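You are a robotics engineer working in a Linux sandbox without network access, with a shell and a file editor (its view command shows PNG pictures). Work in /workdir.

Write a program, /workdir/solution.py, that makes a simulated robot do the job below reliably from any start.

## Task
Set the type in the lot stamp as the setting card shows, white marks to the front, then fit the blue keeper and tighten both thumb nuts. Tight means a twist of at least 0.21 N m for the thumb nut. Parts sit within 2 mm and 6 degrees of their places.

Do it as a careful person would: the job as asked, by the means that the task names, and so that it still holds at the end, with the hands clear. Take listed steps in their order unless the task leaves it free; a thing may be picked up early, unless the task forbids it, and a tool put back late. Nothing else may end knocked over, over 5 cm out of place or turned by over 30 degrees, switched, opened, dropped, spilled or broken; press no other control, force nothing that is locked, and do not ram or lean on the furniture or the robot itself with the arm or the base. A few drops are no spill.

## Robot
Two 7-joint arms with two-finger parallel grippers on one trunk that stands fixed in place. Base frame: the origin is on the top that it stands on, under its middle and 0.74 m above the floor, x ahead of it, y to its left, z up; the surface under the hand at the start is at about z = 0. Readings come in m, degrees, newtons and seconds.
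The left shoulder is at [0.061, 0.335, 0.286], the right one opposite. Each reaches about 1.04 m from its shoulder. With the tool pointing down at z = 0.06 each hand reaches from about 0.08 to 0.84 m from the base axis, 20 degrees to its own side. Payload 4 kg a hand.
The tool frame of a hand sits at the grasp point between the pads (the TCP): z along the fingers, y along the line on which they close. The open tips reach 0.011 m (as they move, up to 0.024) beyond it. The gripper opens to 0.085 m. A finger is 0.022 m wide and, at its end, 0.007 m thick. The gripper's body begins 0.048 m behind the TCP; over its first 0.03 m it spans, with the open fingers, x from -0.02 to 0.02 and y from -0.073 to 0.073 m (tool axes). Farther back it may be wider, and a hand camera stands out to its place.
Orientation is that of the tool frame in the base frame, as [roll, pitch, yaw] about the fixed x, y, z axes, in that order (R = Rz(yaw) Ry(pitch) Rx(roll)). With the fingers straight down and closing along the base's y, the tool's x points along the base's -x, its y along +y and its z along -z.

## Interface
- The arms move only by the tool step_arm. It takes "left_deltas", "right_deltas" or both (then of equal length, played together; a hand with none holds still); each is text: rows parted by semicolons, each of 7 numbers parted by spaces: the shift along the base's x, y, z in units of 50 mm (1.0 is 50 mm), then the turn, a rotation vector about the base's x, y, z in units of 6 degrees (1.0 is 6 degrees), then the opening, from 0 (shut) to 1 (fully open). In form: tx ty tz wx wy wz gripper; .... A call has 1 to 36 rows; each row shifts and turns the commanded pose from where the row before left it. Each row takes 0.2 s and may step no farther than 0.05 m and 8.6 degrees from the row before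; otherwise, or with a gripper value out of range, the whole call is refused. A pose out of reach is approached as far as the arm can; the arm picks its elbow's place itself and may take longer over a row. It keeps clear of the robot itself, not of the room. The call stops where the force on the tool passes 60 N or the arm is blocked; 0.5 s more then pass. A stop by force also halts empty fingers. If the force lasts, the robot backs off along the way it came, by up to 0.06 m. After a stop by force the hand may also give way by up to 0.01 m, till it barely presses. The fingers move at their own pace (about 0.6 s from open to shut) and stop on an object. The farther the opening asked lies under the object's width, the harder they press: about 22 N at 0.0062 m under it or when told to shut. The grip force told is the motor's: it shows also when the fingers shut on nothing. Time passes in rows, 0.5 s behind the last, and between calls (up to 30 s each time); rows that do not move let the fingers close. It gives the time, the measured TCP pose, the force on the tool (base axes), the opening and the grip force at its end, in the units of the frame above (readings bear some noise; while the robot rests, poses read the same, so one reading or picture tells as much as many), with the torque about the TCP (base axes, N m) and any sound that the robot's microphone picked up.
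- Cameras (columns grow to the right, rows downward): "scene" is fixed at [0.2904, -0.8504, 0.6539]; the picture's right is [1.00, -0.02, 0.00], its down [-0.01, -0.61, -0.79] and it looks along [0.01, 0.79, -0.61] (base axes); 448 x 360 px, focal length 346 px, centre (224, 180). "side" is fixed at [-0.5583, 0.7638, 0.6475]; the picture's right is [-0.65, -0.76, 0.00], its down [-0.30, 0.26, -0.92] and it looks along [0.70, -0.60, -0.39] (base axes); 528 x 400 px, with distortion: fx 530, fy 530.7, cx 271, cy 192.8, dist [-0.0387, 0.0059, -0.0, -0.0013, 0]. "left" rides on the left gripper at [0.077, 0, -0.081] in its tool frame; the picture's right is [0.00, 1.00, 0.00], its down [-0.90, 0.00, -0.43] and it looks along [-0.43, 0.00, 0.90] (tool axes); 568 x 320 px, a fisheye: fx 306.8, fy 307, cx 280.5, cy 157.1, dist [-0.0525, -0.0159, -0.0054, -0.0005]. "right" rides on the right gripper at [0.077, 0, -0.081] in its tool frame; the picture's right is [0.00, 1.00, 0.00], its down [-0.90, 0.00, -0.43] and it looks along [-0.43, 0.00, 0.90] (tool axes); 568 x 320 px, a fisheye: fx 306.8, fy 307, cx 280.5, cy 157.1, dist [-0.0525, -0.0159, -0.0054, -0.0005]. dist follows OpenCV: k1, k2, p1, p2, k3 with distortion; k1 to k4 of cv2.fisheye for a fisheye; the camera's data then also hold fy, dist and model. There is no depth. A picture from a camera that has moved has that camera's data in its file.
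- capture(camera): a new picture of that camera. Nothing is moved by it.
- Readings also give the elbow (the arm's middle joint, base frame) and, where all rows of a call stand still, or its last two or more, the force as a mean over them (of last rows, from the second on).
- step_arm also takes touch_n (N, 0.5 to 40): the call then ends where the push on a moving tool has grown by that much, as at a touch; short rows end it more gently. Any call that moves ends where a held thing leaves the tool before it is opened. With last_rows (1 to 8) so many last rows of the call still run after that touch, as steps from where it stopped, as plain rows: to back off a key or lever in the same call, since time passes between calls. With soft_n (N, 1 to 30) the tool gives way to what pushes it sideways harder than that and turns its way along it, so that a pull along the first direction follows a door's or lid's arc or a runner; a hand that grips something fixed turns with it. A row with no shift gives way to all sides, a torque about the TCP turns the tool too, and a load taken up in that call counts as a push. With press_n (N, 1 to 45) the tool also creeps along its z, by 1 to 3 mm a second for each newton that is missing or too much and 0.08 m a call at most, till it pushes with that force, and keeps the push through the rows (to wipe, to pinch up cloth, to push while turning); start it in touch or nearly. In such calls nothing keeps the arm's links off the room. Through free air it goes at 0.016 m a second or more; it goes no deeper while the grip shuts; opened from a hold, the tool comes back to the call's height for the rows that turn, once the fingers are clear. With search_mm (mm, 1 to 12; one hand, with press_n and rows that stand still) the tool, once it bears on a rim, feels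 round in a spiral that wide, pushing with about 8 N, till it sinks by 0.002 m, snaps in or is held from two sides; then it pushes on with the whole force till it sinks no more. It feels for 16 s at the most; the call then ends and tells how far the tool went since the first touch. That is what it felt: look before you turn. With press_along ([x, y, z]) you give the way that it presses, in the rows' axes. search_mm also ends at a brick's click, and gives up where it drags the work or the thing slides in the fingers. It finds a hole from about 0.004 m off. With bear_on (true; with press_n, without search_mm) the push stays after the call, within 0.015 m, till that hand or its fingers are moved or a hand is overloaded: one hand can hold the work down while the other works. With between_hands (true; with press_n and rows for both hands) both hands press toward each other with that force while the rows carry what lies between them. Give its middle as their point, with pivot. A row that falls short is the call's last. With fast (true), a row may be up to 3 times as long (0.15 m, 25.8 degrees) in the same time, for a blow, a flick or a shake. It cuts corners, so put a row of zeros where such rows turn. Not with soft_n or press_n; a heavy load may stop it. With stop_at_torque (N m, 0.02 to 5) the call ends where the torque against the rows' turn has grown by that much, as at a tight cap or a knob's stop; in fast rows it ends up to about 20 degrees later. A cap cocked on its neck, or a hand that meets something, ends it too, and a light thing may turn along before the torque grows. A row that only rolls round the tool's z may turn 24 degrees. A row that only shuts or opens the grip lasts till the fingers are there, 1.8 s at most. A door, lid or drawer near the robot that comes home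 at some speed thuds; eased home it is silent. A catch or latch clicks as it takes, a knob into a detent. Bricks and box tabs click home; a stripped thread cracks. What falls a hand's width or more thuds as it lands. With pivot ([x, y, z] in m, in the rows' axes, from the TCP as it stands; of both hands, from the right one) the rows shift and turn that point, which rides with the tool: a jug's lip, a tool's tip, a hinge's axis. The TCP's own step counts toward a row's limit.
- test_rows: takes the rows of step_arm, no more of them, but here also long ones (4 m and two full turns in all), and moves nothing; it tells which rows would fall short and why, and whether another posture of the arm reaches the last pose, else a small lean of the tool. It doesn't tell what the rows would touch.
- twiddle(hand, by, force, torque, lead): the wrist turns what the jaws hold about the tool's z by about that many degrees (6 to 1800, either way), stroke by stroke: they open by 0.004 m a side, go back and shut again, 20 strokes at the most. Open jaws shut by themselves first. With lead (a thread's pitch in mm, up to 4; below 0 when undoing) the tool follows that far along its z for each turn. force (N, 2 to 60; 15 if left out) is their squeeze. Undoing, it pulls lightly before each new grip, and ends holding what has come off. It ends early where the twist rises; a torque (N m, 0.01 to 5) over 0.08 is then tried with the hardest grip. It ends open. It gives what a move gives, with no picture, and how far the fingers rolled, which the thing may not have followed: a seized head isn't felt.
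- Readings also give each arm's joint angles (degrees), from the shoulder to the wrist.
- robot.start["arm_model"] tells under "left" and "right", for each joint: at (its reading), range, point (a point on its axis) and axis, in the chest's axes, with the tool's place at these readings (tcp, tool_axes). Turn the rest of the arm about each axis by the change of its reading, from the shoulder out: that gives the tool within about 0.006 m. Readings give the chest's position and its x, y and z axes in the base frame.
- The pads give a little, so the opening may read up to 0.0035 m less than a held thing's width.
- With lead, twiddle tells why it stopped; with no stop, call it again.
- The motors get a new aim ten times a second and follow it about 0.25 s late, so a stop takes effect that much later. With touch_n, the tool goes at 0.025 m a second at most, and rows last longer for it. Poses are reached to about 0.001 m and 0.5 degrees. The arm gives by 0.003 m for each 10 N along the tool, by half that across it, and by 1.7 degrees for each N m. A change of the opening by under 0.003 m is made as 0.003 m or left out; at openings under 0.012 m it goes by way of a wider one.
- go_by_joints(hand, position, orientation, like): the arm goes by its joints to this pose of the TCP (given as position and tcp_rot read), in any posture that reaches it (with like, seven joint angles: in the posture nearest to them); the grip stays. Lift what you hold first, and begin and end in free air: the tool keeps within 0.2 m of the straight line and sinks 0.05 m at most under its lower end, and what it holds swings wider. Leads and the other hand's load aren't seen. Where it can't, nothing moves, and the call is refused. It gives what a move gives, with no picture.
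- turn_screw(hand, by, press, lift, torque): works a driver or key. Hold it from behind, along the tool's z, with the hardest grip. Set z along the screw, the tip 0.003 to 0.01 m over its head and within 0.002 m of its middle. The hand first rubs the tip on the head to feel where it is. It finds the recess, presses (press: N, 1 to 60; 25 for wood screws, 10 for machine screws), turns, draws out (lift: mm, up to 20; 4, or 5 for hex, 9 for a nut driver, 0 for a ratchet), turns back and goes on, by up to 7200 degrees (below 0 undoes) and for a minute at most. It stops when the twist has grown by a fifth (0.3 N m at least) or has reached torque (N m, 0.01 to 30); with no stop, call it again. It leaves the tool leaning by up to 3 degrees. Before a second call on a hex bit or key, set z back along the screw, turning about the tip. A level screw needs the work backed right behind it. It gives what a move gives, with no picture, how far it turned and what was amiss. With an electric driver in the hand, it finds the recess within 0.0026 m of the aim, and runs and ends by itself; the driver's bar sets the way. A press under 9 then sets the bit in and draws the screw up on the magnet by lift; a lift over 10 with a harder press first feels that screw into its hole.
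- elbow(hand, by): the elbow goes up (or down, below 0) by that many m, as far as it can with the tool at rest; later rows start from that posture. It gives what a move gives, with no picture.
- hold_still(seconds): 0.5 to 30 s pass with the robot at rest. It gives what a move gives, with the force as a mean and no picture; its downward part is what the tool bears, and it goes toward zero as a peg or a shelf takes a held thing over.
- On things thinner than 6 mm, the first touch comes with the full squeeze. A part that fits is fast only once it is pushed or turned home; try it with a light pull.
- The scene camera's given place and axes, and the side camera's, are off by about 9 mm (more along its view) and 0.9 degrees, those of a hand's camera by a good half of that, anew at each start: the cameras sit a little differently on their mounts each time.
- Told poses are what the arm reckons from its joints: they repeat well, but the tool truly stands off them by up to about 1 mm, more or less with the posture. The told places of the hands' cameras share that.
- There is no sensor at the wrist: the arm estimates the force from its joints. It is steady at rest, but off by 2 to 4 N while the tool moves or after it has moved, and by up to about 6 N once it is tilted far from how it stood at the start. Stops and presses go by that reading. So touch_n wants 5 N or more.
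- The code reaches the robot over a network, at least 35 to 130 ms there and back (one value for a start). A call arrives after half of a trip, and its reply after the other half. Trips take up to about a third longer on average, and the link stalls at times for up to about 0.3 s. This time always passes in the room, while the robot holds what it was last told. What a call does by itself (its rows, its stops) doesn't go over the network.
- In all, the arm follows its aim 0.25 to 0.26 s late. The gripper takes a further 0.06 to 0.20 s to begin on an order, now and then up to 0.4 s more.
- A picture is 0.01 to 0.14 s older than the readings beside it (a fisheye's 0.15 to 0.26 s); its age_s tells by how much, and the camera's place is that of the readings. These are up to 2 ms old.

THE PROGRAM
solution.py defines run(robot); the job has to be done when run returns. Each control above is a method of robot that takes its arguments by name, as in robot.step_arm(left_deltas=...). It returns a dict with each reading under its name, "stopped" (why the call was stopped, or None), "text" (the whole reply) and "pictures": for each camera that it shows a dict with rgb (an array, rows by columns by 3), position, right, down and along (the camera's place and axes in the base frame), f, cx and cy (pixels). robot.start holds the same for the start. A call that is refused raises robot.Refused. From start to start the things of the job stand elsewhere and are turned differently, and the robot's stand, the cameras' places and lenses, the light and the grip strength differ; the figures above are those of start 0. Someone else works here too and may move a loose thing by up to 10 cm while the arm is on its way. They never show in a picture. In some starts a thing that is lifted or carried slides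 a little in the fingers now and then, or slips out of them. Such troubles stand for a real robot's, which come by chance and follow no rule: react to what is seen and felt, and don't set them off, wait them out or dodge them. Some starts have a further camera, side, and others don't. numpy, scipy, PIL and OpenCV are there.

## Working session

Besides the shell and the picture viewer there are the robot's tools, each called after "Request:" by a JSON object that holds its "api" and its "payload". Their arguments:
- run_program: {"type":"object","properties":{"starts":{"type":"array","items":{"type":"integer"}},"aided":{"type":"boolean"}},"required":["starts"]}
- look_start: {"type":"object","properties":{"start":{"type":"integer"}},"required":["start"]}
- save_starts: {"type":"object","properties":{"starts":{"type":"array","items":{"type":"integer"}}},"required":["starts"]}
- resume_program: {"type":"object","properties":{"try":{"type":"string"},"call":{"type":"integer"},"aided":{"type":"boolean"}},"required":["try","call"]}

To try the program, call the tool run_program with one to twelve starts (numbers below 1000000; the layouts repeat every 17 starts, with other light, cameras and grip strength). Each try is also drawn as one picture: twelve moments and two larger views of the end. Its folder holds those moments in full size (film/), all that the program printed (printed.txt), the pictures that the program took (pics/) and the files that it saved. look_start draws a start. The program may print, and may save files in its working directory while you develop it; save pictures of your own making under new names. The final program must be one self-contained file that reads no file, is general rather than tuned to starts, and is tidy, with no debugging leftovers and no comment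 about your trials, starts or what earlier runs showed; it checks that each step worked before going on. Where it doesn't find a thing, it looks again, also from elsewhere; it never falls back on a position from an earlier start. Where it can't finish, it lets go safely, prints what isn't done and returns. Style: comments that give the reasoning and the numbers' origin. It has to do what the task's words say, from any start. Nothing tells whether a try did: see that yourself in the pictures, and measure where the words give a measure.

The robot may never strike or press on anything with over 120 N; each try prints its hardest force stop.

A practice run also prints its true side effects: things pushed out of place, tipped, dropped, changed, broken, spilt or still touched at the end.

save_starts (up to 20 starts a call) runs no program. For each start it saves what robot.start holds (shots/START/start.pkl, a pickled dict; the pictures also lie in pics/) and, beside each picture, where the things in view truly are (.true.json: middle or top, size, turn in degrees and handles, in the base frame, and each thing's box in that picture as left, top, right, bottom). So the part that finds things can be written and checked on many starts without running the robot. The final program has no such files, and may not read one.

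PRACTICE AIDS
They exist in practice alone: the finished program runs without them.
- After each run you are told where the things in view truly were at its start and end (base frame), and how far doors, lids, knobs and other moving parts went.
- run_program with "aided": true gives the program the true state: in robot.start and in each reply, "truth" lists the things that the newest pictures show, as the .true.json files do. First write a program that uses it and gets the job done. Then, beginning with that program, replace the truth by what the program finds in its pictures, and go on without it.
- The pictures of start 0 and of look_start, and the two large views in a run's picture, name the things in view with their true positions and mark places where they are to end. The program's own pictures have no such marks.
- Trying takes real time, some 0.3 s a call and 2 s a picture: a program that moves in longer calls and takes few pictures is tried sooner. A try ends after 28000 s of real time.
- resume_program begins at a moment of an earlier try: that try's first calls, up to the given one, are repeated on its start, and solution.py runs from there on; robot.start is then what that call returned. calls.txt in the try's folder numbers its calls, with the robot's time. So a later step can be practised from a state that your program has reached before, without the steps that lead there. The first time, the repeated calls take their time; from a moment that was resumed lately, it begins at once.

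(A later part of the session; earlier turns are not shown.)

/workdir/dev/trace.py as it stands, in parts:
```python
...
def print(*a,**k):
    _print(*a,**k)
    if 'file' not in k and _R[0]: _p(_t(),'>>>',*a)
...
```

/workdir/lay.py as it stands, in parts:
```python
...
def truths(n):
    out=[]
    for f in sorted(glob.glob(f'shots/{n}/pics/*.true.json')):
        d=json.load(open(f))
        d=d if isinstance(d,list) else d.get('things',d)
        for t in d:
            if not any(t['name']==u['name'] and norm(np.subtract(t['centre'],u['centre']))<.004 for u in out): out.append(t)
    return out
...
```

```bash
cd /workdir; cat src/70_job.py
```

```text
# --------------------------------------------------------------------------
# Keeping track of the parts
# --------------------------------------------------------------------------

def close_look(room, part, frame):
    """A picture of the place where a part would be at frame; None if there is no taking one."""
    sides = (FRONT, BACK) if part.shape is KEEPER else (RIGHT, FRONT, LEFT, BACK)
    return observe(room, carry(frame, part.shape.middle), 0.2, sides, (0, 15, -15))


def is_at(room, part, frame, view, within, **limits):
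    """Whether a view shows the part within so much of a frame; if so, that is noted."""
    last, part.frame = part.frame, frame
    if view and confirm(room, part, view, **limits) and apart(part.frame, frame) < within:
        room.note(part, part.frame)
        return True
    part.frame = last
    return False


def fit_chase(room, frame, view, others=()):
    """The chase's frame by a view, and its support."""
    _, shape, inside = room.chase_looks(frame)
    # Its edges lie close together, so several short searches are safer than a long one.
    fits = [fit(shape, levelled(frame) @ shift(x, y), [view], loose(0.003, 0.003, yaw=1.5),
                (3, 2, 1.5), [*others, *inside])
            for x, y in itertools.product((0, -0.002, 0.002), repeat=2)]
    return max(fits, key=lambda result: result[1])


def locate_chase(room):
    """From a close picture that has both its ends, which is given back; None if it does not
    show. A look from higher up comes in between if the chase has gone far."""
    strays = [thing for thing in room.things if thing.shape in COLOURS and thing not in room.fitted]
    for distance in (0.24, 0.44, 0.27):
        point = carry(room.chase.frame, (0, 0, CHASE_TOP))
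        view = observe(room, point, distance, (FRONT, BACK), (-15, 0, 15))
        if view is None:
            continue
        outline, guesses = room.chase_looks(room.chase.frame)[0], chase_guesses(room, [view])
        guesses += [fit(outline, frame, [view], loose(0.01, 0.01, yaw=3), (10, 6))[0]
                    for frame in guesses]
        frame, support = max((fit_chase(room, guess, view, strays) for guess in guesses),
                             key=lambda result: result[1])
        if support > 0.5:
            room.move_chase(frame)
            if distance < 0.3:
                return view
    return None


def relocate(room, part):
    """Find a part that has been moved or dropped, searching outward from where it last was."""
    room.forget(part)
    room.overview, last, tried = [], pose(part.middle), []
    shapes = (SPACER, NUT) if part.shape in (SPACER, NUT) else (part.shape,)

    def finder(views):
        # Two pictures are needed to tell how high a thing lies. On top of its like, a part does
        # not show from above, so the last place is a lead in any case.
        leads = [*sightings(room, views, part.shape), (0.15, last)] if len(views) > 1 else []
        leads = [(strength - 0.25 * apart(place, last), place) for strength, place in leads
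                 if all(apart(place, other) > 0.012 for other in tried)]
        # A new picture costs less than a close look at a faint lead.
        for _, place in sorted(leads, key=lambda lead: -lead[0])[:2]:
            tried.append(place)
            found = study(room, shapes, place)
            if found and found.shape is part.shape:
                return found
        return None

    x, y, _ = carry(inverse(room.chase.frame), part.middle)
    stations = [(x - 0.05, y - 0.03), (x + 0.05, y + 0.03)]
    stations += sorted(STATIONS, key=lambda station: np.hypot(station[0] - x, station[1] - y))
    room.note(part, search(room, f"the {part.name} again", finder, stations).frame)
    part.tumbled, part.set_aside = part.shape is TYPE, False


# --------------------------------------------------------------------------
# Taking and setting parts
# --------------------------------------------------------------------------

TOUCH = 6.0     # N; the force reading drifts by up to 4 N on the move
HOME = 10.0     # N with which a part is pushed to the end of its way
STUCK = 15.0    # N: a pull that no loose part needs
LEAD = 0.00125  # of the studs' M8 thread
# N m: a nut that has come down; the 0.21 asked for and a margin; what a strong grip can give.
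SNUG, PROOF, FIRM = 0.15, 0.24, 0.35

# A part's final frame in the chase's, and the heights at which its underside meets the rim
# of its seat and at which it comes to rest there; a nut has its thread still to go from that.
Seat = collections.namedtuple("Seat", "name frame rim rest")
SEATS = ([Seat(f"pocket {number}", shift(x, 0, POCKET_FLOOR), CHASE_TOP, POCKET_FLOOR)
          for number, x in enumerate(POCKETS, 1)]
         + [Seat("the keeper", shift(z=BOSS_TOP), STUD_TOP, BOSS_TOP)]
         + [Seat(f"the {side} thumb nut", shift(x, 0, KEEPER_TOP), STUD_TOP, 0.062)
            for side, x in zip(("left", "right"), STUDS)])


def reach_round(move):
    """Bring the open jaws down round the part."""
    arm, part, (grasp, width) = move.arm, move.part, move.grasp
    arm.grip = width + SLACK
    # A change of posture takes the hand high up, which is no place to risk a slip.
    crossings = arm.crossings(overhead(move.pick), overhead(move.place))
    arm.travel(overhead(move.pick), [move.pick], [[*way, move.place] for way in crossings])
    if not confirm(arm.room, part, arm.look()):
        arm.dead_ends.append(move.pick)
        raise Trouble(f"the {part.name} is not in its place")
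    pick = part.frame @ grasp
    tips = carry(pick, [(x, 0, tip_reach(width)) for x in (-PAD_HALF, PAD_HALF)])
    arm.go([drawn_back(pick, part.shape.span(part.frame)[1] - tips[:, 2].min() + 0.006)])
    if arm.feel([pick], TOUCH, 0.003):
        arm.dead_ends.append(pick)
        raise Trouble(f"the fingers met something at the {part.name}")
    # Seen between the fingers, the part's place is free of the arm's own error.
    view = arm.look()
    confirm(arm.room, part, view, (3, 2, 1.5))
    part.face = face_of(view, part.frame)


def lift(move):
    """Grip the part that is between the jaws, and lift it clear."""
    arm, part, (grasp, width) = move.arm, move.part, move.grasp
    offset, spin = difference(inverse(grasp), inverse(arm.tool) @ part.frame)
    arm.set_grip(0.0)
    # The pads' give makes the opening read up to 3.5 mm short.
    if not -0.0035 < arm.opening - width < 0.0018:
        arm.dead_ends.append(move.pick)
        raise Trouble(f"the fingers did not close on the {part.name}")
    # The jaws centre the part and square it to themselves; the rest stays as it was.
    arm.load, arm.hold = part, advance(inverse(grasp), offset * (1, 0, 1), spin * (0, 1, 0))
    arm.load_width, arm.load_origin = arm.opening, part.frame
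    arm.room.forget(part)
    if arm.feel([drawn_back(arm.aim, 0.015)], STUCK, 0.004):
        raise Trouble(f"the {part.name} does not come free")
    check_grip(arm)
    arm.go([overhead(arm.aim)], stride=0.015)
    check_grip(arm)


def check_grip(arm):
    # The nut's knurl alone makes a difference of 1.2 mm.
    if abs(arm.opening - arm.load_width) > 0.0015:
        raise Trouble(f"the {arm.load.name} has slipped")


def sight_load(arm, view):
    """Measure where the held part sits in the fingers."""
    room, part = arm.room, arm.load
    check_grip(arm)
    expected, others = view.tool @ arm.hold, [room.chase, *room.fitted]
    if part.shape is TYPE:
        # Between dark pads and over its own shadow, its edges are too faint to go by.
        frame, score = follow_face(part.face, expected, view)
    else:
        pads = view.tool @ shift(z=tip_reach(arm.opening) - 0.005)
        frame, support = fit(part.shape, expected, [view], loose(0.001, 0.0005, 0, 0, 0.5, 0.5),
                             (3, 2, 1.5), others, pads)
        # As with type, what looks like a marked shift along the pads may be a slide downward.
        if apart(frame, expected) > 0.001 or support < 0.6:
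            slid, merit = max((fit(part.shape, shift(z=-slide) @ expected, [view],
                                   loose(0.0001, 0.0005, 0.002, 0, 1, 0.5), (3, 2, 1.5), others,
                                   pads) for slide in np.arange(0, 0.011, 0.002)),
                              key=lambda result: result[1])
            if merit > support - 0.05 and slid[2, 3] < expected[2, 3] - 0.001:
                frame = slid
        score = likeness(part, frame, [view], others)
    if score < 0.5 or lean(frame) > 6:
        raise Trouble(f"the {part.name} has shifted in the fingers")
    arm.hold = inverse(view.tool) @ frame


def sight_seat(arm, view, seat):
    """Measure the chase in the picture that shows the held part too: that takes out the arm's
    own error. Under the keeper too little of it shows, and a nut has only its stud to go by."""
    room, part = arm.room, arm.load
    if part.shape is NUT:
        offset = find_stud(view, room.chase.frame @ levelled(seat.frame))
        frame = None if offset is None else pose(offset) @ room.chase.frame
    elif part.shape is KEEPER:
        frame = room.chase.frame
    else:
        held = Thing(part.shape, view.tool @ arm.hold)
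        frame, support = fit_chase(room, room.chase.frame, view, [held])
        frame = frame if support > 0.4 else None
    if frame is None:
        raise Trouble("the chase is not in its place")
    room.move_chase(frame)


def wiggle(arm, radius):
    """Press lightly while going out to a small circle, twice round it and back in."""
    count = np.arange(25)
    size = np.minimum(1, np.minimum(count / 8, (24 - count) / 3))
    angle = count * np.pi / 4
    # The hand also turns to and fro, by what moves the keeper's holes half that far.
    path = np.column_stack([np.cos(angle), np.sin(angle), np.zeros((25, 3)),
                            np.sin(0.6 * angle) / (2 * STUDS[1])]) * radius * size[:, None]
    arm.play([*np.diff(path, axis=0), *np.zeros((4, 6))], press_n=8, press_along=[0, 0, -1])


def insert(move, seat):
    """Bring the held part down into its seat."""
    arm, part, room = move.arm, move.part, move.arm.room
    final = inverse(room.chase.frame) @ move.goal

    def target(level):
        return room.chase.frame @ at_height(final, level) @ inverse(arm.hold)

    def is_in():
        check_grip(arm)
        return (arm.tool @ arm.hold)[2, 3] - room.chase.frame[2, 3] < (seat.rim + seat.rest) / 2

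    arm.travel(overhead(move.place), [move.place])
    view = arm.look()
    sight_load(arm, view)
    sight_seat(arm, view, seat)
    for radius in (0.0014, 0.0028):
        arm.go([target(seat.rim + 0.004)], stride=0.01)
        view = arm.look()
        sight_load(arm, view)
        if part.shape is not NUT:    # which now hides its stud
            sight_seat(arm, view, seat)
        arm.feel([target(seat.rim + 0.002), target(seat.rest - 0.005)], HOME)
        if is_in():
            return
        wiggle(arm, radius)
        if is_in():
            arm.feel([shift(z=-0.012) @ arm.tool], HOME)
            return
    raise Trouble(f"the {part.name} does not go into its place")


def let_go(arm, frame):
    arm.room.note(arm.load, frame)
    arm.load = None


def release(arm, frame):
    """Open the jaws and draw them up off the part, which should then rest at frame."""
    let_go(arm, frame)
    arm.set_grip(min(arm.load_width + SLACK + 0.002, FULL_OPENING))
    arm.go([drawn_back(arm.aim, 0.03)], stride=0.008)


def put_down(arm, goal):
    """Put the held part on the bench. It may hang lower in the fingers than is known, by up
    to the 25 mm that the pads cover, so it is carried that much higher and lowered by feel."""
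    place = goal @ inverse(arm.hold)
    arm.go([drawn_back(arm.aim, max(LOW + 0.025 - arm.aim[2, 3], 0))], stride=0.015)
    arm.travel(drawn_back(overhead(place), 0.025), [place])
    arm.go([drawn_back(place, 0.025)], stride=0.015)
    arm.feel([drawn_back(place, -0.004)], TOUCH)
    release(arm, goal)


def sight_nut(room, nut, view):
    """Find how far down its stud a nut is; tells whether it is on the stud at all. One view
    cannot tell height from a shift, but turning the nut has centred the jaws on it."""
    others = room.around(nut)
    frame, support = max((fit(NUT, levelled(view.tool, z), [view], loose(0.0005, 0.0005, 0.003),
                              (3, 2, 1.5), others) for z in KEEPER_TOP + np.arange(-2, 6) * 0.002),
                         key=lambda result: result[1])
    if support < 0.5 or likeness(nut, frame, [view], others) < 0.5:
        return False
    nut.frame = at_height(nut.frame, max(frame[2, 3], room.chase.frame[2, 3] + KEEPER_TOP))
    return True


def twist(arm, nut, degrees, torque):
    """Turn the nut that is between the jaws; tells whether it resisted with that torque."""
    stopped = arm.call("twiddle", by=degrees, lead=1000 * LEAD, torque=torque)["stopped"]
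    arm.grip = arm.opening
    if stopped and "torque" not in stopped:
        raise Trouble(f"the nut could not be turned: {stopped}")
    if not sight_nut(arm.room, nut, arm.look()):
        raise Trouble("the nut is not on its stud")
    # The hand follows the lead even if the pads slip, so it is brought back to the nut's height.
    grip_level = (nut.frame @ setting_grasps(NUT)[0].tool)[2, 3]
    arm.go([pointing_down(at_height(arm.aim, grip_level)[:3, 3], arm.aim)], stride=0.003)
    return bool(stopped)


def tighten(arm, nut):
    """Run the nut that is between the jaws down its stud, and make it tight."""
    def to_go():
        return nut.frame[2, 3] - arm.room.chase.frame[2, 3] - KEEPER_TOP

    # A call has time for about 900 degrees.
    if not any(twist(arm, nut, np.clip(360 * to_go() / LEAD, 0, 660) + 240, SNUG)
               for _ in range(8)):
        raise Trouble("the nut does not come down")
    if to_go() > 0.0025:
        raise Trouble("the nut binds before it is down")
    # The torque's reading chatters, so it must stop the turn twice. A weak grip slips on the
    # knurl before that, yet each stroke adds a little; then a lesser torque is the proof.
    firm = 0
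    for _ in range(6):
        firm += twist(arm, nut, 60, FIRM)
        if firm == 2:
            break
    if firm < 2 and not any(twist(arm, nut, 60, PROOF) for _ in range(3)):
        raise Trouble("the nut does not get tight")
    arm.go([drawn_back(arm.aim, 0.03)], stride=0.008)


def free_hand(arm):
    """Put down whatever the hand still holds, and get clear of the bench."""
    room, part = arm.room, arm.load
    if part is not None:
        part.frame = arm.tool @ arm.hold
        # Jaws that have lost their hold take a moment to shut.
        arm.load = None
        arm.set_grip(0.0)
        arm.load = part if arm.opening > 0.006 else None
    if arm.load is None:
        if arm.grip == 0:
            arm.set_grip(min(arm.opening + SLACK, FULL_OPENING))
    elif norm((part.frame - arm.load_origin)[:3, 3]) < 0.02:
        # It has barely left its place, and goes back there.
        arm.feel([drawn_back(arm.aim, -0.02)], TOUCH)
        release(arm, arm.load_origin)
    else:
        arm.go([overhead(arm.aim, 0)], stride=0.01, strict=False)
        part.frame = arm.tool @ arm.hold
        grasp = Grasp(inverse(arm.hold), arm.opening)
        # An upright part is stood on the bench; any other gets back the attitude that it had.
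        stance = on_bench(part.shape, np.eye(4) if lean(part.frame) < 10 else arm.load_origin)
        move = cheapest([Move(arm, part, grasp, spot @ stance, rank / 20)
                         for rank, spot in enumerate(free_spots(room, part))])
        if move is None:
            raise Trouble(f"there is no place to put the {part.name} down")
        put_down(arm, move.goal)
    arm.go([overhead(arm.aim, 0)], stride=0.01, strict=False)


# --------------------------------------------------------------------------
# The job
# --------------------------------------------------------------------------

def next_move(room, part, seat):
    """The best move towards its seat for a part, and whether it leads straight there."""
    goal, ready = room.chase.frame @ seat.frame, lean(part.frame) < 10 and not part.tumbled
    direct = direct_move(room, part, goal) if ready else None
    move = direct or detour(room, part, goal)
    if move is None:
        # Ways that have failed get another chance.
        for arm in room.arms:
            arm.dead_ends = []
        raise Trouble(f"there is no way to take the {part.name}")
    return move, direct is not None


def advance_part(room, part, seat):
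    """Make one move with a part; tells whether it is then fitted."""
    if part.shape is KEEPER:
        locate_chase(room)
    if part.tumbled and lean(part.frame) < 10:
        views = []
        find_front(room, part, views)
        if views and resemblance(part.glyph, part.frame, views) < 0.5:
            relocate(room, part)
    move, direct = next_move(room, part, seat)
    arm, on_stud = move.arm, direct and part.shape is NUT and apart(part.frame, move.goal) < 0.006
    reach_round(move)
    if on_stud:
        tighten(arm, part)
        return True
    lift(move)
    if not direct:
        put_down(arm, move.goal)
        part.set_aside = True
        return False
    insert(move, seat)
    if part.shape is NUT:
        let_go(arm, room.chase.frame @ at_height(seat.frame, seat.rest))
        tighten(arm, part)
        return True
    release(arm, room.chase.frame @ seat.frame)
    if not confirm(room, part, arm.look(), (3, 2, 1.5), loose(0.0005, 0.0005, yaw=0.5)):
        raise Trouble(f"the {part.name} is not in its seat")
    return True


def is_seated(room, part, seat):
    """Whether a new picture shows the part in its seat, or a nut anywhere on its thread."""
    view = close_look(room, part, room.chase.frame @ seat.frame)
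    if view is None:
        return False
    # From one posture of the arm to another, things seem to shift by up to 3 mm. So the chase
    # is measured in the same picture, unless the keeper may be hiding it.
    if part.shape is KEEPER:
        return is_at(room, part, room.chase.frame @ seat.frame, view, 0.005)
    frame, support = fit_chase(room, room.chase.frame, view,
                               [Thing(part.shape, room.chase.frame @ seat.frame)])
    room.move_chase(frame if support > 0.4 else room.chase.frame)
    heights, rise = ((0.002, 0.006), 0.004) if part.shape is NUT else ((0,), 0)
    return any(is_at(room, part, shift(z=z) @ room.chase.frame @ seat.frame, view, 0.002,
                     spread=loose(0.0007, 0.0007, rise, yaw=1)) for z in heights)


def recover(room, part, seat, origin):
    """After a failure: free the hand and find the part; tells whether it is then fitted."""
    for _ in range(2):
        # A part that has slipped once may well fall while it is being put down.
        try:
            free_hand(room.worker)
            break
        except Trouble as trouble:
            print(f"While freeing the hand: {trouble}.")
    else:
        raise Trouble("the hand cannot be freed")
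    locate_chase(room)
    if apart(part.frame, room.chase.frame @ seat.frame) < 0.03 and is_seated(room, part, seat):
        return part.shape is not NUT    # which has still to be tightened
    # A part that stood upright may still do so; any other pose is better found afresh.
    last = part.frame if part in room.things else origin
    if (apart(part.frame, last) > 0.03 or lean(last) > 10
            or not is_at(room, part, last, close_look(room, part, last), 0.01, least=0.65)):
        relocate(room, part)
    return False


def install(room, part, seat):
    """Get a part into its seat, by way of the bench if it needs a new grasp."""
    for arm in room.arms:
        arm.dead_ends = []
    # A part that falls over takes three moves to set, and may fall again in any of them.
    for _ in range(30):
        origin = part.frame
        try:
            fitted = advance_part(room, part, seat)
        except Trouble as trouble:
            print(f"Trying again for {seat.name}: {trouble}.")
            fitted = recover(room, part, seat, origin)
        if fitted:
            room.fitted[part] = seat.frame
            room.move_chase(room.chase.frame)
            return
    raise Trouble(f"the {part.name} could not be fitted")


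def check_row(room):
    """Every piece must show its sign, and its white mark must be to the front."""
    def is_right(part):
        return likeness(part, part.frame, views, [room.chase]) > 0.4 and (
            part.shape is SPACER or marking(part.frame, views, [room.chase]) > 0)

    views = [locate_chase(room)]
    if views[0] is None:
        raise Trouble("cannot find the chase again")
    for part, seat in zip(room.fitted, SEATS):
        if not is_right(part):
            views += filter(None, [look_at_front(room, part.frame)])
            if not is_right(part):
                raise Trouble(f"{seat.name} does not show what the card asks for")


def run(robot):
    room = Room(robot)
    try:
        for part, seat in zip(survey(room), SEATS):
            if part.shape is KEEPER:
                check_row(room)
            install(room, part, seat)
        print("The stamp is set, the keeper is on and both nuts are tight.")
    except Trouble as trouble:
        left = ", ".join(seat.name for seat in SEATS[len(room.fitted):])
        print(f"Stopped, because {trouble}. Not done: {left}.")
    for arm in room.arms:
        try:
            free_hand(arm)
            arm.go([at_height(arm.aim, max(arm.aim[2, 3], 0.18))], strict=False)
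        except Trouble as trouble:
            print(f"The {arm.name} hand is not clear: {trouble}.")
```

```bash
cd /workdir; cat t58.py; cat t35.py; cat data.py; cat dev/trace.py dev/log.py; cat sm.sh
```

```text
from data import *
import sys
run=sys.argv[1]; room,V,F=recal(run); n=int(run.split('start')[1])%17; T=lay.truths(n); C=lay.chase_of(T)
print('chase err',((F-C)[:3,3]*1000).round(1),round(heading(inverse(C)@F),2),[ (a.name,(a.mount_error[:3,3]*1000).round(1),np.degrees(difference(np.eye(4),a.mount_error)[1]).round(2)) for a in room.arms])
for t in T:
    if 'nut' not in t['name']: continue
    P=flat(*t['centre'][:2]); print(t['centre'])
    for v in V:
        if v.call>int(sys.argv[2]) or norm(v.eye-P[:3,3])>.33 or not v.sees(carry(P,NUT.corners),[room.trunk]).all(): continue
        G,s=max((fit(NUT,P@shift(x,y),[v],loose(.005,.005),(4,2,1.5)) for x in(-.003,0,.003) for y in(-.003,0,.003)),key=lambda r:r[1])
        print(v.call,v.arm.name,'px',v.project(P[:3,3]).round(),'d %.2f'%norm(v.eye-P[:3,3]),'ray',((P[:3,3]-v.eye)/norm(v.eye-P[:3,3])).round(2),'err',((G-P)[:2,3]*1000).round(1),'dpx',(v.project(G[:3,3])-v.project(P[:3,3])).round(1),'%.2f'%s)
from cases import *
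import multiprocessing as mp
cv2.setNumThreads(1)
N=int(sys.argv[1]); pat=sys.argv[2] if len(sys.argv)>2 else ''
def one(f):
    room,shape,t,V=case(f); P=np.array(t['centre']); known=[k for k in room.obstacles if k.distance(P)<.15]; t0=time.time()
    if len(V)<4: return f,None,None,None
    W=V[2:2+N]; th,cov,sup=recognise((shape,) if shape is TYPE else (SPACER,NUT),pose(P+(.008,-.008,0)),W,known)
    if th is None: return f,True,'none',[]
    e=(th.middle-P)*1000; bad=norm(e)>3 or abs(lean(th.frame)-t['tilt'])>6 and shape is not NUT or th.shape is not shape
    s='%s %s tilt %s | %s %d cov %.2f sup %.2f %.1fs'%(t['name'][-12:],(carry(inverse(room.chase.frame),P)*1000).round(),t['tilt'],e.round(1),round(lean(th.frame)),cov,sup,time.time()-t0)
    return f,bad,s,(sup,[crop(v,draw(v,[th],2),P,45,2).astype(np.uint8) for v in W[:2]])
if __name__=='__main__':
    ims=[]; good=[]
    with mp.Pool(2) as p:
        for f,bad,s,x in p.imap(one,[f for f in FILES if pat in f]):
            if s is None: continue
            if bad or x[0]<.62 or not bad and 0.5<min(float(s.split('|')[1].split(']')[1].split()[0])%90,90-float(s.split('|')[1].split(']')[1].split()[0])%90)<9: print(f[5:-4],'BAD' if bad else 'low',s); ims+=x[1] if x else []
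            if not bad: good.append(x[0])
    print(len(good),'good; support percentiles',np.percentile(good,(0,10,50)).round(2))
    if ims: montage(ims[:48],'m.png',8,1)
import lg,lay,numpy as np,cv2
from sol import *
class R: 
    class Refused(Exception): pass
def views(d):
    L=lg.load(d); r=R(); r.start=L[0][2]; room=Room(r); out=[]; arms={a.name:a for a in room.arms}; T={}
    for i,(n,k,rep) in enumerate(L):
        if n=='tag':
            if k['tag']: out[-1].tag=k['tag']
            continue
        if isinstance(rep,str): continue
        if n=='capture':
            a=arms[k['camera']]; v=View(rep['pictures'][a.name],a,a.opening); v.tag='first'; v.truth=rep.get('truth'); v.call=i; out.append(v)
        elif n!='test_rows': room.readings.update(rep)
    return room,out
def montage(ims,out,cols,sc=1,flip=True):
    ims=[cv2.resize(np.ascontiguousarray(np.clip(i,0,255).astype(np.uint8)[::(-1 if flip else 1),::(-1 if flip else 1)]),None,fx=sc,fy=sc,interpolation=cv2.INTER_CUBIC) for i in ims]
    ims=[np.dstack([i]*3) if i.ndim==2 else i for i in ims]
    H=max(i.shape[0] for i in ims);W=max(i.shape[1] for i in ims); ims=[np.pad(i,((0,H-i.shape[0]),(0,W-i.shape[1]),(0,0))) for i in ims]
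    while len(ims)%cols: ims.append(ims[0]*0)
    cv2.imwrite(out,np.vstack([np.hstack(ims[i:i+cols]) for i in range(0,len(ims),cols)])[...,::-1])
def draw(v,things,sc=3,col=(255,0,255),img=None):
    im=cv2.resize(v.rgb,None,fx=sc,fy=sc,interpolation=cv2.INTER_CUBIC) if img is None else img
    for t in things:
        P=carry(t.frame,t.shape.points); P=P[~t.hides(v.eye,P,-.0001)]
        for p in v.project(P): cv2.circle(im,tuple(int(x) for x in np.round((p+.5)*sc-.5)),1,col,-1)
    return im
def crop(v,im,P,half,sc=3):
    c=np.round((v.project(np.array(P,float))+.5)*sc).astype(int); h=half*sc; im=np.pad(im,((h,h),(h,h),(0,0))); c=np.clip(c,0,[568*sc,320*sc])
    return im[c[1]:c[1]+2*h,c[0]:c[0]+2*h]
def calibrated(n,run='010',show=False):
    room,V=views(f'runs/{run}_start{n}'); T=lay.truths(n); C=lay.chase_of(T)
    a=[v for v in V if v.tag=='cal'][0].arm; W=[v for v in V if v.arm is a and v.tag in('cal','survey')]
    F,sup=calibrate(a,C,W); a.mount_doubt=.002
    if show: print(n,a.name,len(W),'sup %.2f'%sup,'chase',(inverse(C)@F)[:3,3].round(4)*1000,round(heading(inverse(C)@F),2),'mount',(a.mount_error[:3,3]*1000).round(1),np.degrees(difference(np.eye(4),a.mount_error)[1]).round(2))
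    room.chase=Thing(CHASE,F); return room,V,T,F
def cal(run):
    """views of a full-job run with the cameras calibrated on the true chase"""
    room,V=views('runs/'+run); n=int(run.split('start')[1])%17; T=lay.truths(n); C=lay.chase_of(T); F=C
    for a in room.arms[::1 if n!=10 else -1]:
        P=carry(C,(0,0,.03)); W=[v for v in V if v.arm is a and v.opening>.08 and v.call<260 and v.sees(carry(C,[(x,0,.03) for x in(-.1,0,.1)])).sum()>=2 and norm(v.eye-P)<.48][:8]
        if len(W)>=3:
            F,sup=calibrate(a,C,W,[]); a.mount_doubt=.0012
            for v in V:
                if v.arm is a: v.clear=v.clear_pixels()
    room.chase=Thing(CHASE,F); return room,V,F
def at(V,c): return min(V,key=lambda v:abs(v.call-c))
import functools
@functools.cache
def recal(run):
    """views of a full-job run, with the cameras calibrated as in the run"""
    room,V=views('runs/'+run); n=int(run.split('start')[1])%17; C=lay.chase_of(lay.truths(n)); F=None
    for l in open(f'runs/{run}/trace.txt'):
        if ' calibrate ' not in l: continue
        c,name,k=int(l.split('#')[1].split()[0]),l.split()[3],int(l.split('n=')[1].split()[0])
        a=[x for x in room.arms if x.name==name][0]; W=[v for v in V if v.arm is a and v.call<=c+1][-k:]
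        G,sup=calibrate(a,C,W); a.mount_doubt=.0012; F=G if F is None else F
    for v in V: v.clear=v.clear_pixels()
    room.chase=Thing(CHASE,F); return room,V,F

import time as _time
_R=[None]
def _t(): return '%6.1f #%d'%(_R[0].readings['time'],_R[0].robot.n)
def _c(F):
    F=inverse(_R[0].chase.frame)@F; return '(%.1f %.1f %.1f|%.1f %.1f)'%(*(F[:3,3]*1000),heading(F),lean(F))
def _six(F): return '(%.1f %.1f %.1f|%.1f %.1f %.1f)'%(*(F[:3,3]*1000),*np.degrees(difference(np.eye(4),F)[1]))
def _nm(s): return [k for k,v in globals().items() if v is s and k.isupper()][0]
_F=open('trace.txt','w')
def _p(*a): print(*a,file=_F,flush=True)
_print=print
def print(*a,**k):
    _print(*a,**k)
    if 'file' not in k and _R[0]: _p(_t(),'>>>',*a)
def _wrap(name,show,owner=None):
    f=getattr(owner,name) if owner else globals()[name]
    def g(*a,**k):
        try: r=f(*a,**k)
        except Trouble as e: _p(_t(),name,'TROUBLE',e); raise
        s=show(r,*a,**k)
        if s is not None: _p(_t(),name,s)
        return r
    if owner: setattr(owner,name,g)
    else: globals()[name]=g
_L={}
def _keep(key,i=None):
    def show(r,*a,**k): _L.setdefault(key,[]).append(r if i is None else r[i]); del _L[key][:-4]
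    return show
def _last(key): v=_L.pop(key,[]); return key+' '+' '.join('%.2f'%x for x in v)
_wrap('fit',_keep('sup',1)); _wrap('likeness',_keep('like'))
_wrap('find_chase',lambda r,room:(room.chase.frame[:2,3].round(3),round(heading(room.chase.frame))))
_wrap('calibrate',lambda r,arm,c,v,*o:'%s n=%d sup %.2f %s'%(arm.name,len(v),r[1],(arm.mount_error[:3,3]*1000).round(1)))
_wrap('recognise',lambda r,sh,p,v,*a:(_L.clear(),'%s n=%d cov %.2f sup %.2f %s'%(_nm(r[0].shape),len(v),r[1],r[2],_c(r[0].frame)) if r[0] else 'None')[1])
_wrap('sightings',lambda r,room,v,sh:'n=%d '%len(v)+' '.join('%.2f(%.0f %.0f %.0f)'%(s,*(inverse(room.chase.frame)@p)[:3,3]*1000) for s,p in r[:5]) if room.fitted or len(v)!=4 or not any(t.shape in(SPACER,NUT) for t in room.things) else None)
_wrap('find_stud',lambda r,v,top:'None' if r is None else (r@top[:3,:3]*1000).round(1))
_wrap('look_down',lambda r,room,p,*a:carry(inverse(room.chase.frame),p).round(2))
_wrap('find_keeper',lambda r,*a:_c(r))
_wrap('confirm',lambda r,room,p,*a,**k:'%s %s %s %s'%(r,_c(p.frame),_last('sup'),_last('like')))
_wrap('sight_load',lambda r,arm,*a:'%s hold %s %s %s'%(_c(arm.tool@arm.hold),_six(DOWN@arm.hold),_last('sup'),_last('like')))
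_wrap('sight_seat',lambda r,arm,*a:'%s chase %s'%(_last('sup'),(*(_R[0].chase.frame[:2,3]*1000).round(1).tolist(),round(float(heading(_R[0].chase.frame)),2))))
_wrap('lift',lambda r,move:'hold %s w %.1f'%(_six(DOWN@move.arm.hold),move.arm.opening*1000))
_wrap('locate_chase',lambda r,room:'%s %s'%(_last('sup'),(*(_R[0].chase.frame[:2,3]*1000).round(1).tolist(),round(float(heading(_R[0].chase.frame)),2))))
_wrap('next_move',lambda r,room,part,seat:'== %s %s %s %d/%d %s'%(seat.name,part.name,r[0].arm.name,round(slant(r[0].pick)),round(slant(r[0].place)),'' if r[1] else 'DETOUR') if _R[0].fitted or seat is SEATS[0] or not r[1] or r[0].arm is not room.worker else None)
_wrap('insert',lambda r,move,seat:'%s F %s'%(_c(move.arm.tool@move.arm.hold),move.arm.reading('force')))
_wrap('wiggle',lambda r,arm,R:'%s %s'%(R,_c(arm.tool@arm.hold)))
for _n in('reach_round','put_down','tighten','free_hand','relocate','install','recover','is_seated'): _wrap(_n,lambda r,*a,_n=_n,**k:None if _n in('reach_round','install') else r or '')
_wrap('call',lambda r,arm,c,**k:'%s %s %s %s'%(arm.name,c,(round(float(k["by"])),k["torque"],r.get('fingers rolled'),arm.reading('position')) if c=='twiddle' else '',r['stopped'] or ''),Arm)
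_lsa=linear_sum_assignment
def linear_sum_assignment(S,maximize):
    a,b=_lsa(S,maximize=maximize); tot=S[a,b].sum(); m=[]
    for i,j in zip(a,b):
        S2=S.copy(); S2[i,j]=-9; x,y=_lsa(S2,maximize=True); m.append(tot-S2[x,y].sum())
    _p(_t(),'raw1',np.sort(S[0])[::-1][:3].round(2)); _p(_t(),'scores',S[a,b].round(2),'margins',np.round(m,2)); return a,b
_Room=Room
def Room(robot):
    _R[0]=_Room(_Log(robot)); return _R[0]
def _seat_name(p):
    x,y=carry(inverse(_R[0].chase.frame),p.frame[:3,3])[:2]
    try: return ('KPR??'[round((x-.216)/.042)] if x>0 else ('12345' if y<-.03 else '7CFGJ')[round((x+.384)/.042)])
    except IndexError: return '?'
_wrap('survey',lambda r,room:''.join('_' if p.shape is SPACER else _seat_name(p)+('' if p.frame[:3,0]@room.chase.frame[:3,0]>0 else '!') for p in r[:12]))
_wrap('find_front',lambda r,room,p,v:'%s %.2f %s'%(_c(p.frame),marking(p.frame,v,room.around(p)),p.tumbled) if room.fitted or p.tumbled or marking(p.frame,v,room.around(p))<.09 or p.frame[:3,0]@room.chase.frame[:3,0]<0 else None)
_wrap('follow_face',_keep('like',1))
_wrap('sight_nut',lambda r,room,nut,v:'%s %s %s %s'%(r,_c(nut.frame),_last('sup'),_last('like')))
_wrap('check_row',lambda r,room:' '.join(_M))
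_M=[]
_wrap('marking',lambda r,f,v,o:_M.append('%s/%.2f'%(_last('like')[-4:],r)) if len(_R[0].fitted)==12 else None)
_wrap('look_at_front',lambda r,room,f:'%s %.2f'%(r.arm.name,faces(r,f@MARK)) if r else 'None')


import pickle as _pickle
REPLAY=None
class _Log:
    def __init__(s, robot):
        s._r=robot; s.start=robot.start; s.Refused=robot.Refused; s.f=open('log.pkl','wb'); s.n=0; s.old=[]
        if REPLAY:
            f=open('/workdir/runs/%s/log.pkl'%REPLAY[0],'rb'); s.start=_pickle.load(f)[2]; n=0
            while n<REPLAY[1]:
                s.old.append(_pickle.load(f)); n+=not isinstance(s.old[-1][2],str)
        s.truth=s.start.get('truth')
        _pickle.dump(('start',{},s.start),s.f)
    def __getattr__(s,name):
        f=getattr(s._r,name)
        def call(**k):
            try:
                if s.old:
                    n,k,r=s.old.pop(0); assert n==name,('replay',s.n,n,name)
                    if isinstance(r,str): raise s.Refused(r)
                else: r=f(**k)
            except s.Refused as e:
                _pickle.dump((name,k,str(e)),s.f); print('   REFUSED',name,e); raise
            s.n+=1; s.truth=r.get('truth',s.truth)
            _pickle.dump((name,k,r),s.f); s.f.flush(); return r
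        return call
#!/bin/bash
# short summary of a batch
for r in runs/$1*; do echo "== $r"; grep -E "scores|survey|>>>|wiggle|DETOUR|find_front" $r/trace.txt | grep -v "stamp is set" | sed -E 's/scores \[[^]]*\]//' | cut -c1-150; grep -E "calibrate|check_row" $r/trace.txt | awk '/calibrate/{printf "%s %s ",$4,$7} /check_row/{m=9;for(i=4;i<=NF;i++)if($i<m)m=$i; printf "marks>=%s",m} END{print ""}'; grep twiddle $r/trace.txt | sed -E 's/.*twiddle \(([0-9.]*), ([0-9.]*), ([0-9.-]*),.*\)( the)?.*/\2:\3\4/; s/ the/!/; s/\.0//g; s/0\.//' | tr '\n' ' '; echo; done
```

```bash
cd /workdir; grep -n -i "recognise\|study\|Trying\|nut" runs/047_start10/trace.txt | cut -c1-220 | head -80
```

```text
14: 233.5 #118 recognise NUT n=2 cov 0.62 sup 0.31 (236.6 -139.1 61.9|135.0 180.0)
17: 265.6 #126 recognise NUT n=3 cov 0.88 sup 0.64 (234.0 -137.5 -0.1|131.2 0.0)
18: 279.0 #130 recognise NUT n=4 cov 0.88 sup 0.83 (235.2 -140.9 -2.8|-166.5 14.9)
19: 300.4 #138 recognise NUT n=2 cov 0.90 sup 0.68 (168.6 -78.2 -0.1|131.3 0.0)
20: 317.7 #143 recognise NUT n=3 cov 0.89 sup 0.85 (168.6 -75.1 -1.3|-12.4 14.0)
23: 366.7 #156 recognise SPACER n=2 cov 0.69 sup 0.66 (350.0 -67.7 33.9|1.4 180.0)
25: 390.5 #163 recognise SPACER n=3 cov 0.66 sup 0.75 (350.0 -68.0 -0.1|1.3 0.0)
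26: 410.8 #171 recognise SPACER n=2 cov 0.80 sup 0.73 (342.7 -17.9 9.9|-5.5 90.0)
47: 476.0 #211 >>> Trying again for pocket 2: the chase is not in its place.
135: 792.8 #427 >>> Trying again for pocket 9: the piece of type has slipped out of the fingers.
162: 924.2 #499 >>> Trying again for pocket 10: the right arm finds no way to [0.302 0.196 0.15 ].
169: 966.0 #529 recognise SPACER n=2 cov 0.82 sup 0.55 (70.1 -93.3 18.0|135.1 90.0)
170: 978.0 #533 recognise SPACER n=3 cov 0.87 sup 0.80 (92.0 -68.7 10.0|-44.8 90.0)
184:1051.9 #567 >>> Trying again for pocket 10: the right arm finds no way to [0.302 0.196 0.15 ].
191:1093.9 #597 recognise SPACER n=2 cov 0.75 sup 0.47 (93.4 -70.2 26.0|-45.0 90.0)
192:1105.1 #601 recognise SPACER n=3 cov 0.86 sup 0.76 (91.2 -67.9 10.0|-44.7 90.0)
230:1283.5 #701 >>> Trying again for pocket 12: the piece of type has slipped.
263:1405.3 #779 >>> Trying again for the keeper: the keeper does not go into its place.
281:1487.0 #828 next_move == the left thumb nut thumb nut left 45/30 DETOUR
284:1503.4 #838 lift TROUBLE the thumb nut has slipped out of the fingers
285:1503.4 #838 >>> Trying again for the left thumb nut: the thumb nut has slipped out of the fingers.
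291:1533.6 #861 recognise NUT n=2 cov 0.60 sup 0.27 (236.9 -137.3 70.0|133.5 180.0)
292:1543.9 #865 recognise NUT n=3 cov 0.87 sup 0.66 (234.0 -133.9 16.0|139.9 180.0)
295:1575.9 #874 recognise NUT n=4 cov 0.90 sup 0.87 (236.2 -135.4 -3.5|-105.8 9.3)
298:1575.9 #874 next_move == the left thumb nut thumb nut left 9/0 
302:1609.7 #888 lift TROUBLE the thumb nut has slipped out of the fingers
303:1609.7 #888 >>> Trying again for the left thumb nut: the thumb nut has slipped out of the fingers.
311:1662.8 #918 recognise NUT n=2 cov 0.94 sup 0.76 (280.7 -124.5 0.0|140.1 0.0)
314:1662.8 #918 next_move == the left thumb nut thumb nut left 30/30 DETOUR
318:1695.4 #926 reach_round TROUBLE the thumb nut is not in its place
319:1695.4 #926 >>> Trying again for the left thumb nut: the thumb nut is not in its place.
328:1747.4 #954 recognise NUT n=2 cov 0.87 sup 0.74 (280.2 -122.7 24.0|129.4 180.0)
330:1775.4 #962 recognise NUT n=3 cov 0.86 sup 0.65 (281.0 -123.7 16.0|138.1 180.0)
331:1786.8 #966 recognise NUT n=4 cov 0.87 sup 0.74 (280.8 -123.4 16.0|133.0 180.0)
334:1786.8 #966 next_move == the left thumb nut thumb nut left 60/30 DETOUR
340:1841.0 #987 next_move == the left thumb nut thumb nut left 60/30 DETOUR
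346:1886.7 #1008 next_move == the left thumb nut thumb nut right 0/0 
358:2013.3 #1038 sight_nut True (-122.0 0.0 57.4|-0.0 0.0) sup 0.93 0.91 0.30 0.14 like 1.00
360:2078.1 #1042 sight_nut True (-122.0 0.0 54.2|-0.0 0.0) sup 0.47 0.16 0.16 0.14 like 1.00
362:2110.7 #1046 sight_nut True (-122.0 0.0 54.0|-0.0 0.0) sup 0.46 0.14 0.18 0.12 like 1.00
364:2136.6 #1050 sight_nut True (-122.0 0.0 54.0|-0.0 0.0) sup 0.23 0.32 0.19 0.25 like 1.00
366:2150.6 #1054 sight_nut True (-122.0 0.0 54.0|-0.0 0.0) sup 0.21 0.16 0.23 0.18 like 1.00
368:2164.3 #1058 sight_nut True (-122.0 0.0 54.0|-0.0 0.0) sup 0.19 0.16 0.21 0.12 like 1.00
370:2166.6 #1060 next_move == the right thumb nut thumb nut right 1/15 DETOUR
375:2195.1 #1078 next_move == the right thumb nut thumb nut right 0/0 
384:2222.1 #1094 >>> Trying again for the right thumb nut: the chase is not in its place.
390:2252.6 #1112 next_move == the right thumb nut thumb nut right 0/0 
400:2337.9 #1134 sight_nut True (122.0 -0.0 57.0|-0.0 0.0) sup 0.81 0.81 0.67 0.11 like 1.00
402:2402.8 #1138 sight_nut True (122.0 -0.0 54.0|-0.0 0.0) sup 0.18 0.07 0.23 0.16 like 1.00
404:2434.3 #1142 sight_nut True (122.0 -0.0 54.0|-0.0 0.0) sup 0.56 0.16 0.12 0.14 like 1.00
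406:2452.9 #1146 sight_nut True (122.0 -0.0 54.0|-0.0 0.0) sup 0.16 0.19 0.16 0.21 like 1.00
408:2466.6 #1150 sight_nut True (122.0 -0.0 54.0|-0.0 0.0) sup 0.19 0.16 0.18 0.19 like 1.00
410:2480.5 #1154 sight_nut True (122.0 -0.0 54.0|-0.0 0.0) sup 0.23 0.19 0.12 0.19 like 1.00
412:2483.0 #1156 >>> The stamp is set, the keeper is on and both nuts are tight.
```

```bash
cd /workdir; cat cases.py lay.py lg.py; ls sets | head -80 | tr '\n' ' '; ls runs | tr '\n' ' '; df -h . | tail -1
```

```text
import pickle,glob,sol,time,sys
from data import *
def case(f):
    kind,t,W,things,mounts,start=pickle.load(open(f,'rb')); r=R(); r.start=start; room=Room(r); arms={a.name:a for a in room.arms}
    for a,m in zip(room.arms,mounts): a.mount_error=m; a.mount_doubt=.0012; a.calibrated=True
    V=[View(p,arms[a],o) for p,a,o in W]; T=[Thing(getattr(sol,n),F,n) for n,F in things]
    room.things=[k for k in T if k.shape is not CARD]; room.chase=[k for k in T if k.shape is CHASE][0]
    room.walls=[Thing(Shape([((-2,WALL,0),(2,1,2))]),room.chase.frame)]+[k for k in T if k.shape is CARD]
    room.things=[k for k in room.things if k.shape not in COLOURS or norm(k.middle-t["centre"])>.0195]
    shape=TYPE if 'type' in t['name'] else SPACER if 'spacer' in t['name'] else NUT
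    return room,shape,t,V
FILES=sorted(glob.glob('sets/*.pkl'))
import pickle,json,glob,numpy as np
from sol import *
def truths(n):
    out=[]
    for f in sorted(glob.glob(f'shots/{n}/pics/*.true.json')):
        d=json.load(open(f))
        d=d if isinstance(d,list) else d.get('things',d)
        for t in d:
            if not any(t['name']==u['name'] and norm(np.subtract(t['centre'],u['centre']))<.004 for u in out): out.append(t)
    return out
def chase_of(T):
    for nm,off in(('letter k type',(.216,.03)),('letter p type',(.258,.03)),('letter r type',(.3,.03)),('figure five type',(-.216,-.08)),('letter g type',(-.258,.03))):
        k=[t for t in T if t['name']==nm]
        if k: return flat(*k[0]['centre'][:2],k[0]['yaw'])@shift(-off[0],-off[1])
def start(n): return pickle.load(open(f'shots/{n}/start.pkl','rb'))
if __name__=='__main__':
    s=start(0); print(s['arm_model']['left']['range'],s['arm_model']['right']['range'])
    for n in range(17):
        T=truths(n); C=chase_of(T); I=inverse(C); s=start(n)
        f=lambda p:'(%.2f,%.2f)'%tuple(carry(I,[*p[:2],0])[:2])
        print(n,'C',C[:2,3].round(2),round(heading(C)),'L',f((.061,.335)),'R',f((.061,-.335)),'|',' '.join(t['name'].split()[-1 if 'keeper' not in t['name'] else 0][:3]+f(t['centre'])+(str(round(t['yaw']-heading(C))%180) if 'nut' not in t['name'] else '') for t in sorted(T,key=lambda t:t['name']) if 'type' not in t['name']))
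import pickle,sys,numpy as np
def load(d):
    f=open(d+'/log.pkl','rb'); out=[]
    while True:
        try: out.append(pickle.load(f))
        except EOFError: return out
if __name__=='__main__':
    L=load(sys.argv[1]); a=int(sys.argv[2]) if len(sys.argv)>2 else 0; b=int(sys.argv[3]) if len(sys.argv)>3 else len(L)
    for i,(n,k,r) in list(enumerate(L))[a:b]:
        if isinstance(r,str): print(i,n,k,'REFUSED',r); continue
        h='left' if ('left_deltas' in k or k.get('hand')=='left' or k.get('camera')=='left') else 'right'
        kk={x:(y if not x.endswith('deltas') else y.count(';')+1) for x,y in k.items()}
        if n=='test_rows': print(i,n,kk,r['text'][:260].replace('\n',' ')); continue
        print(i,n,kk,r.get('time'),r.get(h+'_position'),r.get(h+'_tcp_rot'),r.get(h+'_joint angles'),r.get(h+'_force'),r.get(h+'_grip_width'),r.get('stopped'))
28_0_00.pkl 28_0_01.pkl 28_0_02.pkl 28_0_03.pkl 28_0_04.pkl 28_0_05.pkl 28_0_06.pkl 28_0_07.pkl 28_0_08.pkl 28_2_00.pkl 28_2_01.pkl 28_2_02.pkl 28_2_03.pkl 28_2_04.pkl 28_2_05.pkl 28_2_06.pkl 28_2_07.pkl 28_2_08.pkl 28_2_09.pkl 39_23_00.pkl 39_25_00.pkl 40_19_00.pkl 40_21_00.pkl 40_21_01.pkl 40_21_02.pkl 40_21_03.pkl 40_21_04.pkl 40_21_05.pkl 40_21_06.pkl 40_21_07.pkl 40_21_08.pkl 40_21_09.pkl 40_22_00.pkl 40_22_01.pkl 40_22_02.pkl 40_22_03.pkl 40_22_04.pkl 40_22_05.pkl 40_22_06.pkl 40_22_07.pkl 40_22_08.pkl 40_22_09.pkl 40_24_00.pkl 40_24_01.pkl 40_24_02.pkl 40_24_05.pkl 40_24_06.pkl 40_24_07.pkl 40_24_08.pkl 40_24_09.pkl 40_24_10.pkl 40_24_11.pkl 40_30_00.pkl 40_30_01.pkl 40_30_02.pkl 40_30_05.pkl 40_30_06.pkl 40_30_07.pkl 40_30_08.pkl 40_30_09.pkl 40_32_00.pkl 40_32_01.pkl 40_32_02.pkl 40_32_04.pkl 40_32_05.pkl 40_32_06.pkl 40_32_07.pkl 40_32_08.pkl 40_32_09.pkl 40_32_10.pkl 002_start1 003_start0 004_start0 005_start0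 006_start0 007_start10 007_start12 008_start0 008_start10 009_start1 009_start10 009_start11 010_start1 010_start10 010_start11 010_start12 010_start13 010_start16 010_start6 010_start9 011_start10 011_start11 011_start9 012_start3 013_start2 013_start3 014_start2 015_start2 016_start2 017_start2 018_start2 019_start2 020_start2 021_start2 022_start2 023_start2 024_start2 025_start2 026_start2 026_start3 027_start0 027_start1 027_start2 027_start3 028_start0 028_start2 029_start5 029_start6 029_start7 029_start8 030_start1 030_start10 030_start11 030_start16 031_start0 031_start1 031_start11 031_start3 032_start0 033_start0 034_start0 035_start1 035_start10 035_start16 035_start3 036_start0 036_start19 036_start21 036_start28 037_start22 037_start23 037_start24 037_start26 037_start29 037_start30 037_start31 037_start32 038_start31 039_start23 039_start25 039_start26 039_start27 039_start29 040_start19 040_start21 040_start22 040_start24 040_start30 040_start32 041_start0 041_start19 041_start21 041_start22 042_start1 042_start18 042_start21 042_start4 043_start18 043_start21 044_start1 044_start18 044_start21 044_start4 045_start0 045_start10 045_start5 046_start33 046_start34 046_start35 046_start36 046_start37 046_start38 046_start39 046_start40 047_start10 047_start3 047_start35 047_start7 /dev/vda        252G   13G   70G  15% /
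```

```bash
cd /workdir; python3 - <<'E'
import lay
for t in lay.truths(10):
    if 'type' not in t['name']: print({k:v for k,v in t.items() if k not in('box',)})
E
cat mkset.py
```

```text
{'name': 'brass spacer', 'centre': [0.09, -0.063, 0.017], 'size': [0.014, 0.02, 0.034], 'yaw': -131.0, 'tilt': 0, 'foot_top_z': [0.0, 0.034]}
{'name': 'brass spacer', 'centre': [0.12, -0.08, 0.01], 'size': [0.014, 0.02, 0.034], 'yaw': 40.0, 'tilt': 90, 'foot_top_z': [0.0, 0.02]}
{'name': 'keeper plate', 'centre': [0.268, 0.386, 0.004], 'size': [0.276, 0.044, 0.008], 'yaw': 9.0, 'tilt': 0, 'foot_top_z': [0.0, 0.008]}
{'name': 'thumb nut', 'centre': [0.211, 0.074, 0.008], 'size': [0.028, 0.028, 0.016], 'yaw': -155.0, 'tilt': 0, 'foot_top_z': [0.0, 0.016]}
{'name': 'thumb nut', 'centre': [0.123, 0.069, 0.008], 'size': [0.028, 0.028, 0.016], 'yaw': 55.0, 'tilt': 0, 'foot_top_z': [0.0, 0.016]}
{'name': 'setting card', 'centre': [0.49, -0.034, 0.133], 'size': [0.42, 0.193, 0.265], 'yaw': -131.0, 'tilt': 0, 'foot_top_z': [0.0, 0.265]}
"""pack drop cases into sets/*.pkl: (kind, truth, [(picture, arm, opening)], things, mounts, start)"""
import pickle,sys,os,lg,numpy as np
os.makedirs('sets',exist_ok=True)
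for run in sys.argv[1:]:
    L=lg.load('runs/'+run); start=dict(L[0][2]); pics={}; rd=dict(start); n=0
    for name,k,rep in L[1:]:
        if isinstance(rep,str): continue
        n+=1
        if name=='capture': pics[n]=(rep['pictures'][k['camera']],k['camera'],rd[k['camera']+'_grip_width'])
        elif name!='test_rows': rd.update(rep)
    f=open(f'runs/{run}/drops.pkl','rb'); i=0
    while True:
        try: kind,t,calls,things,mounts=pickle.load(f)
        except EOFError: break
        W=[pics[c] for c in calls if c in pics]
        if run.startswith('028'): W=W[:1]+W
        pickle.dump((kind,t,W,things,mounts,start),open(f'sets/{run[1:3]}_{run[9:]}_{i:02d}.pkl','wb')); i+=1
    print(run,i)
```

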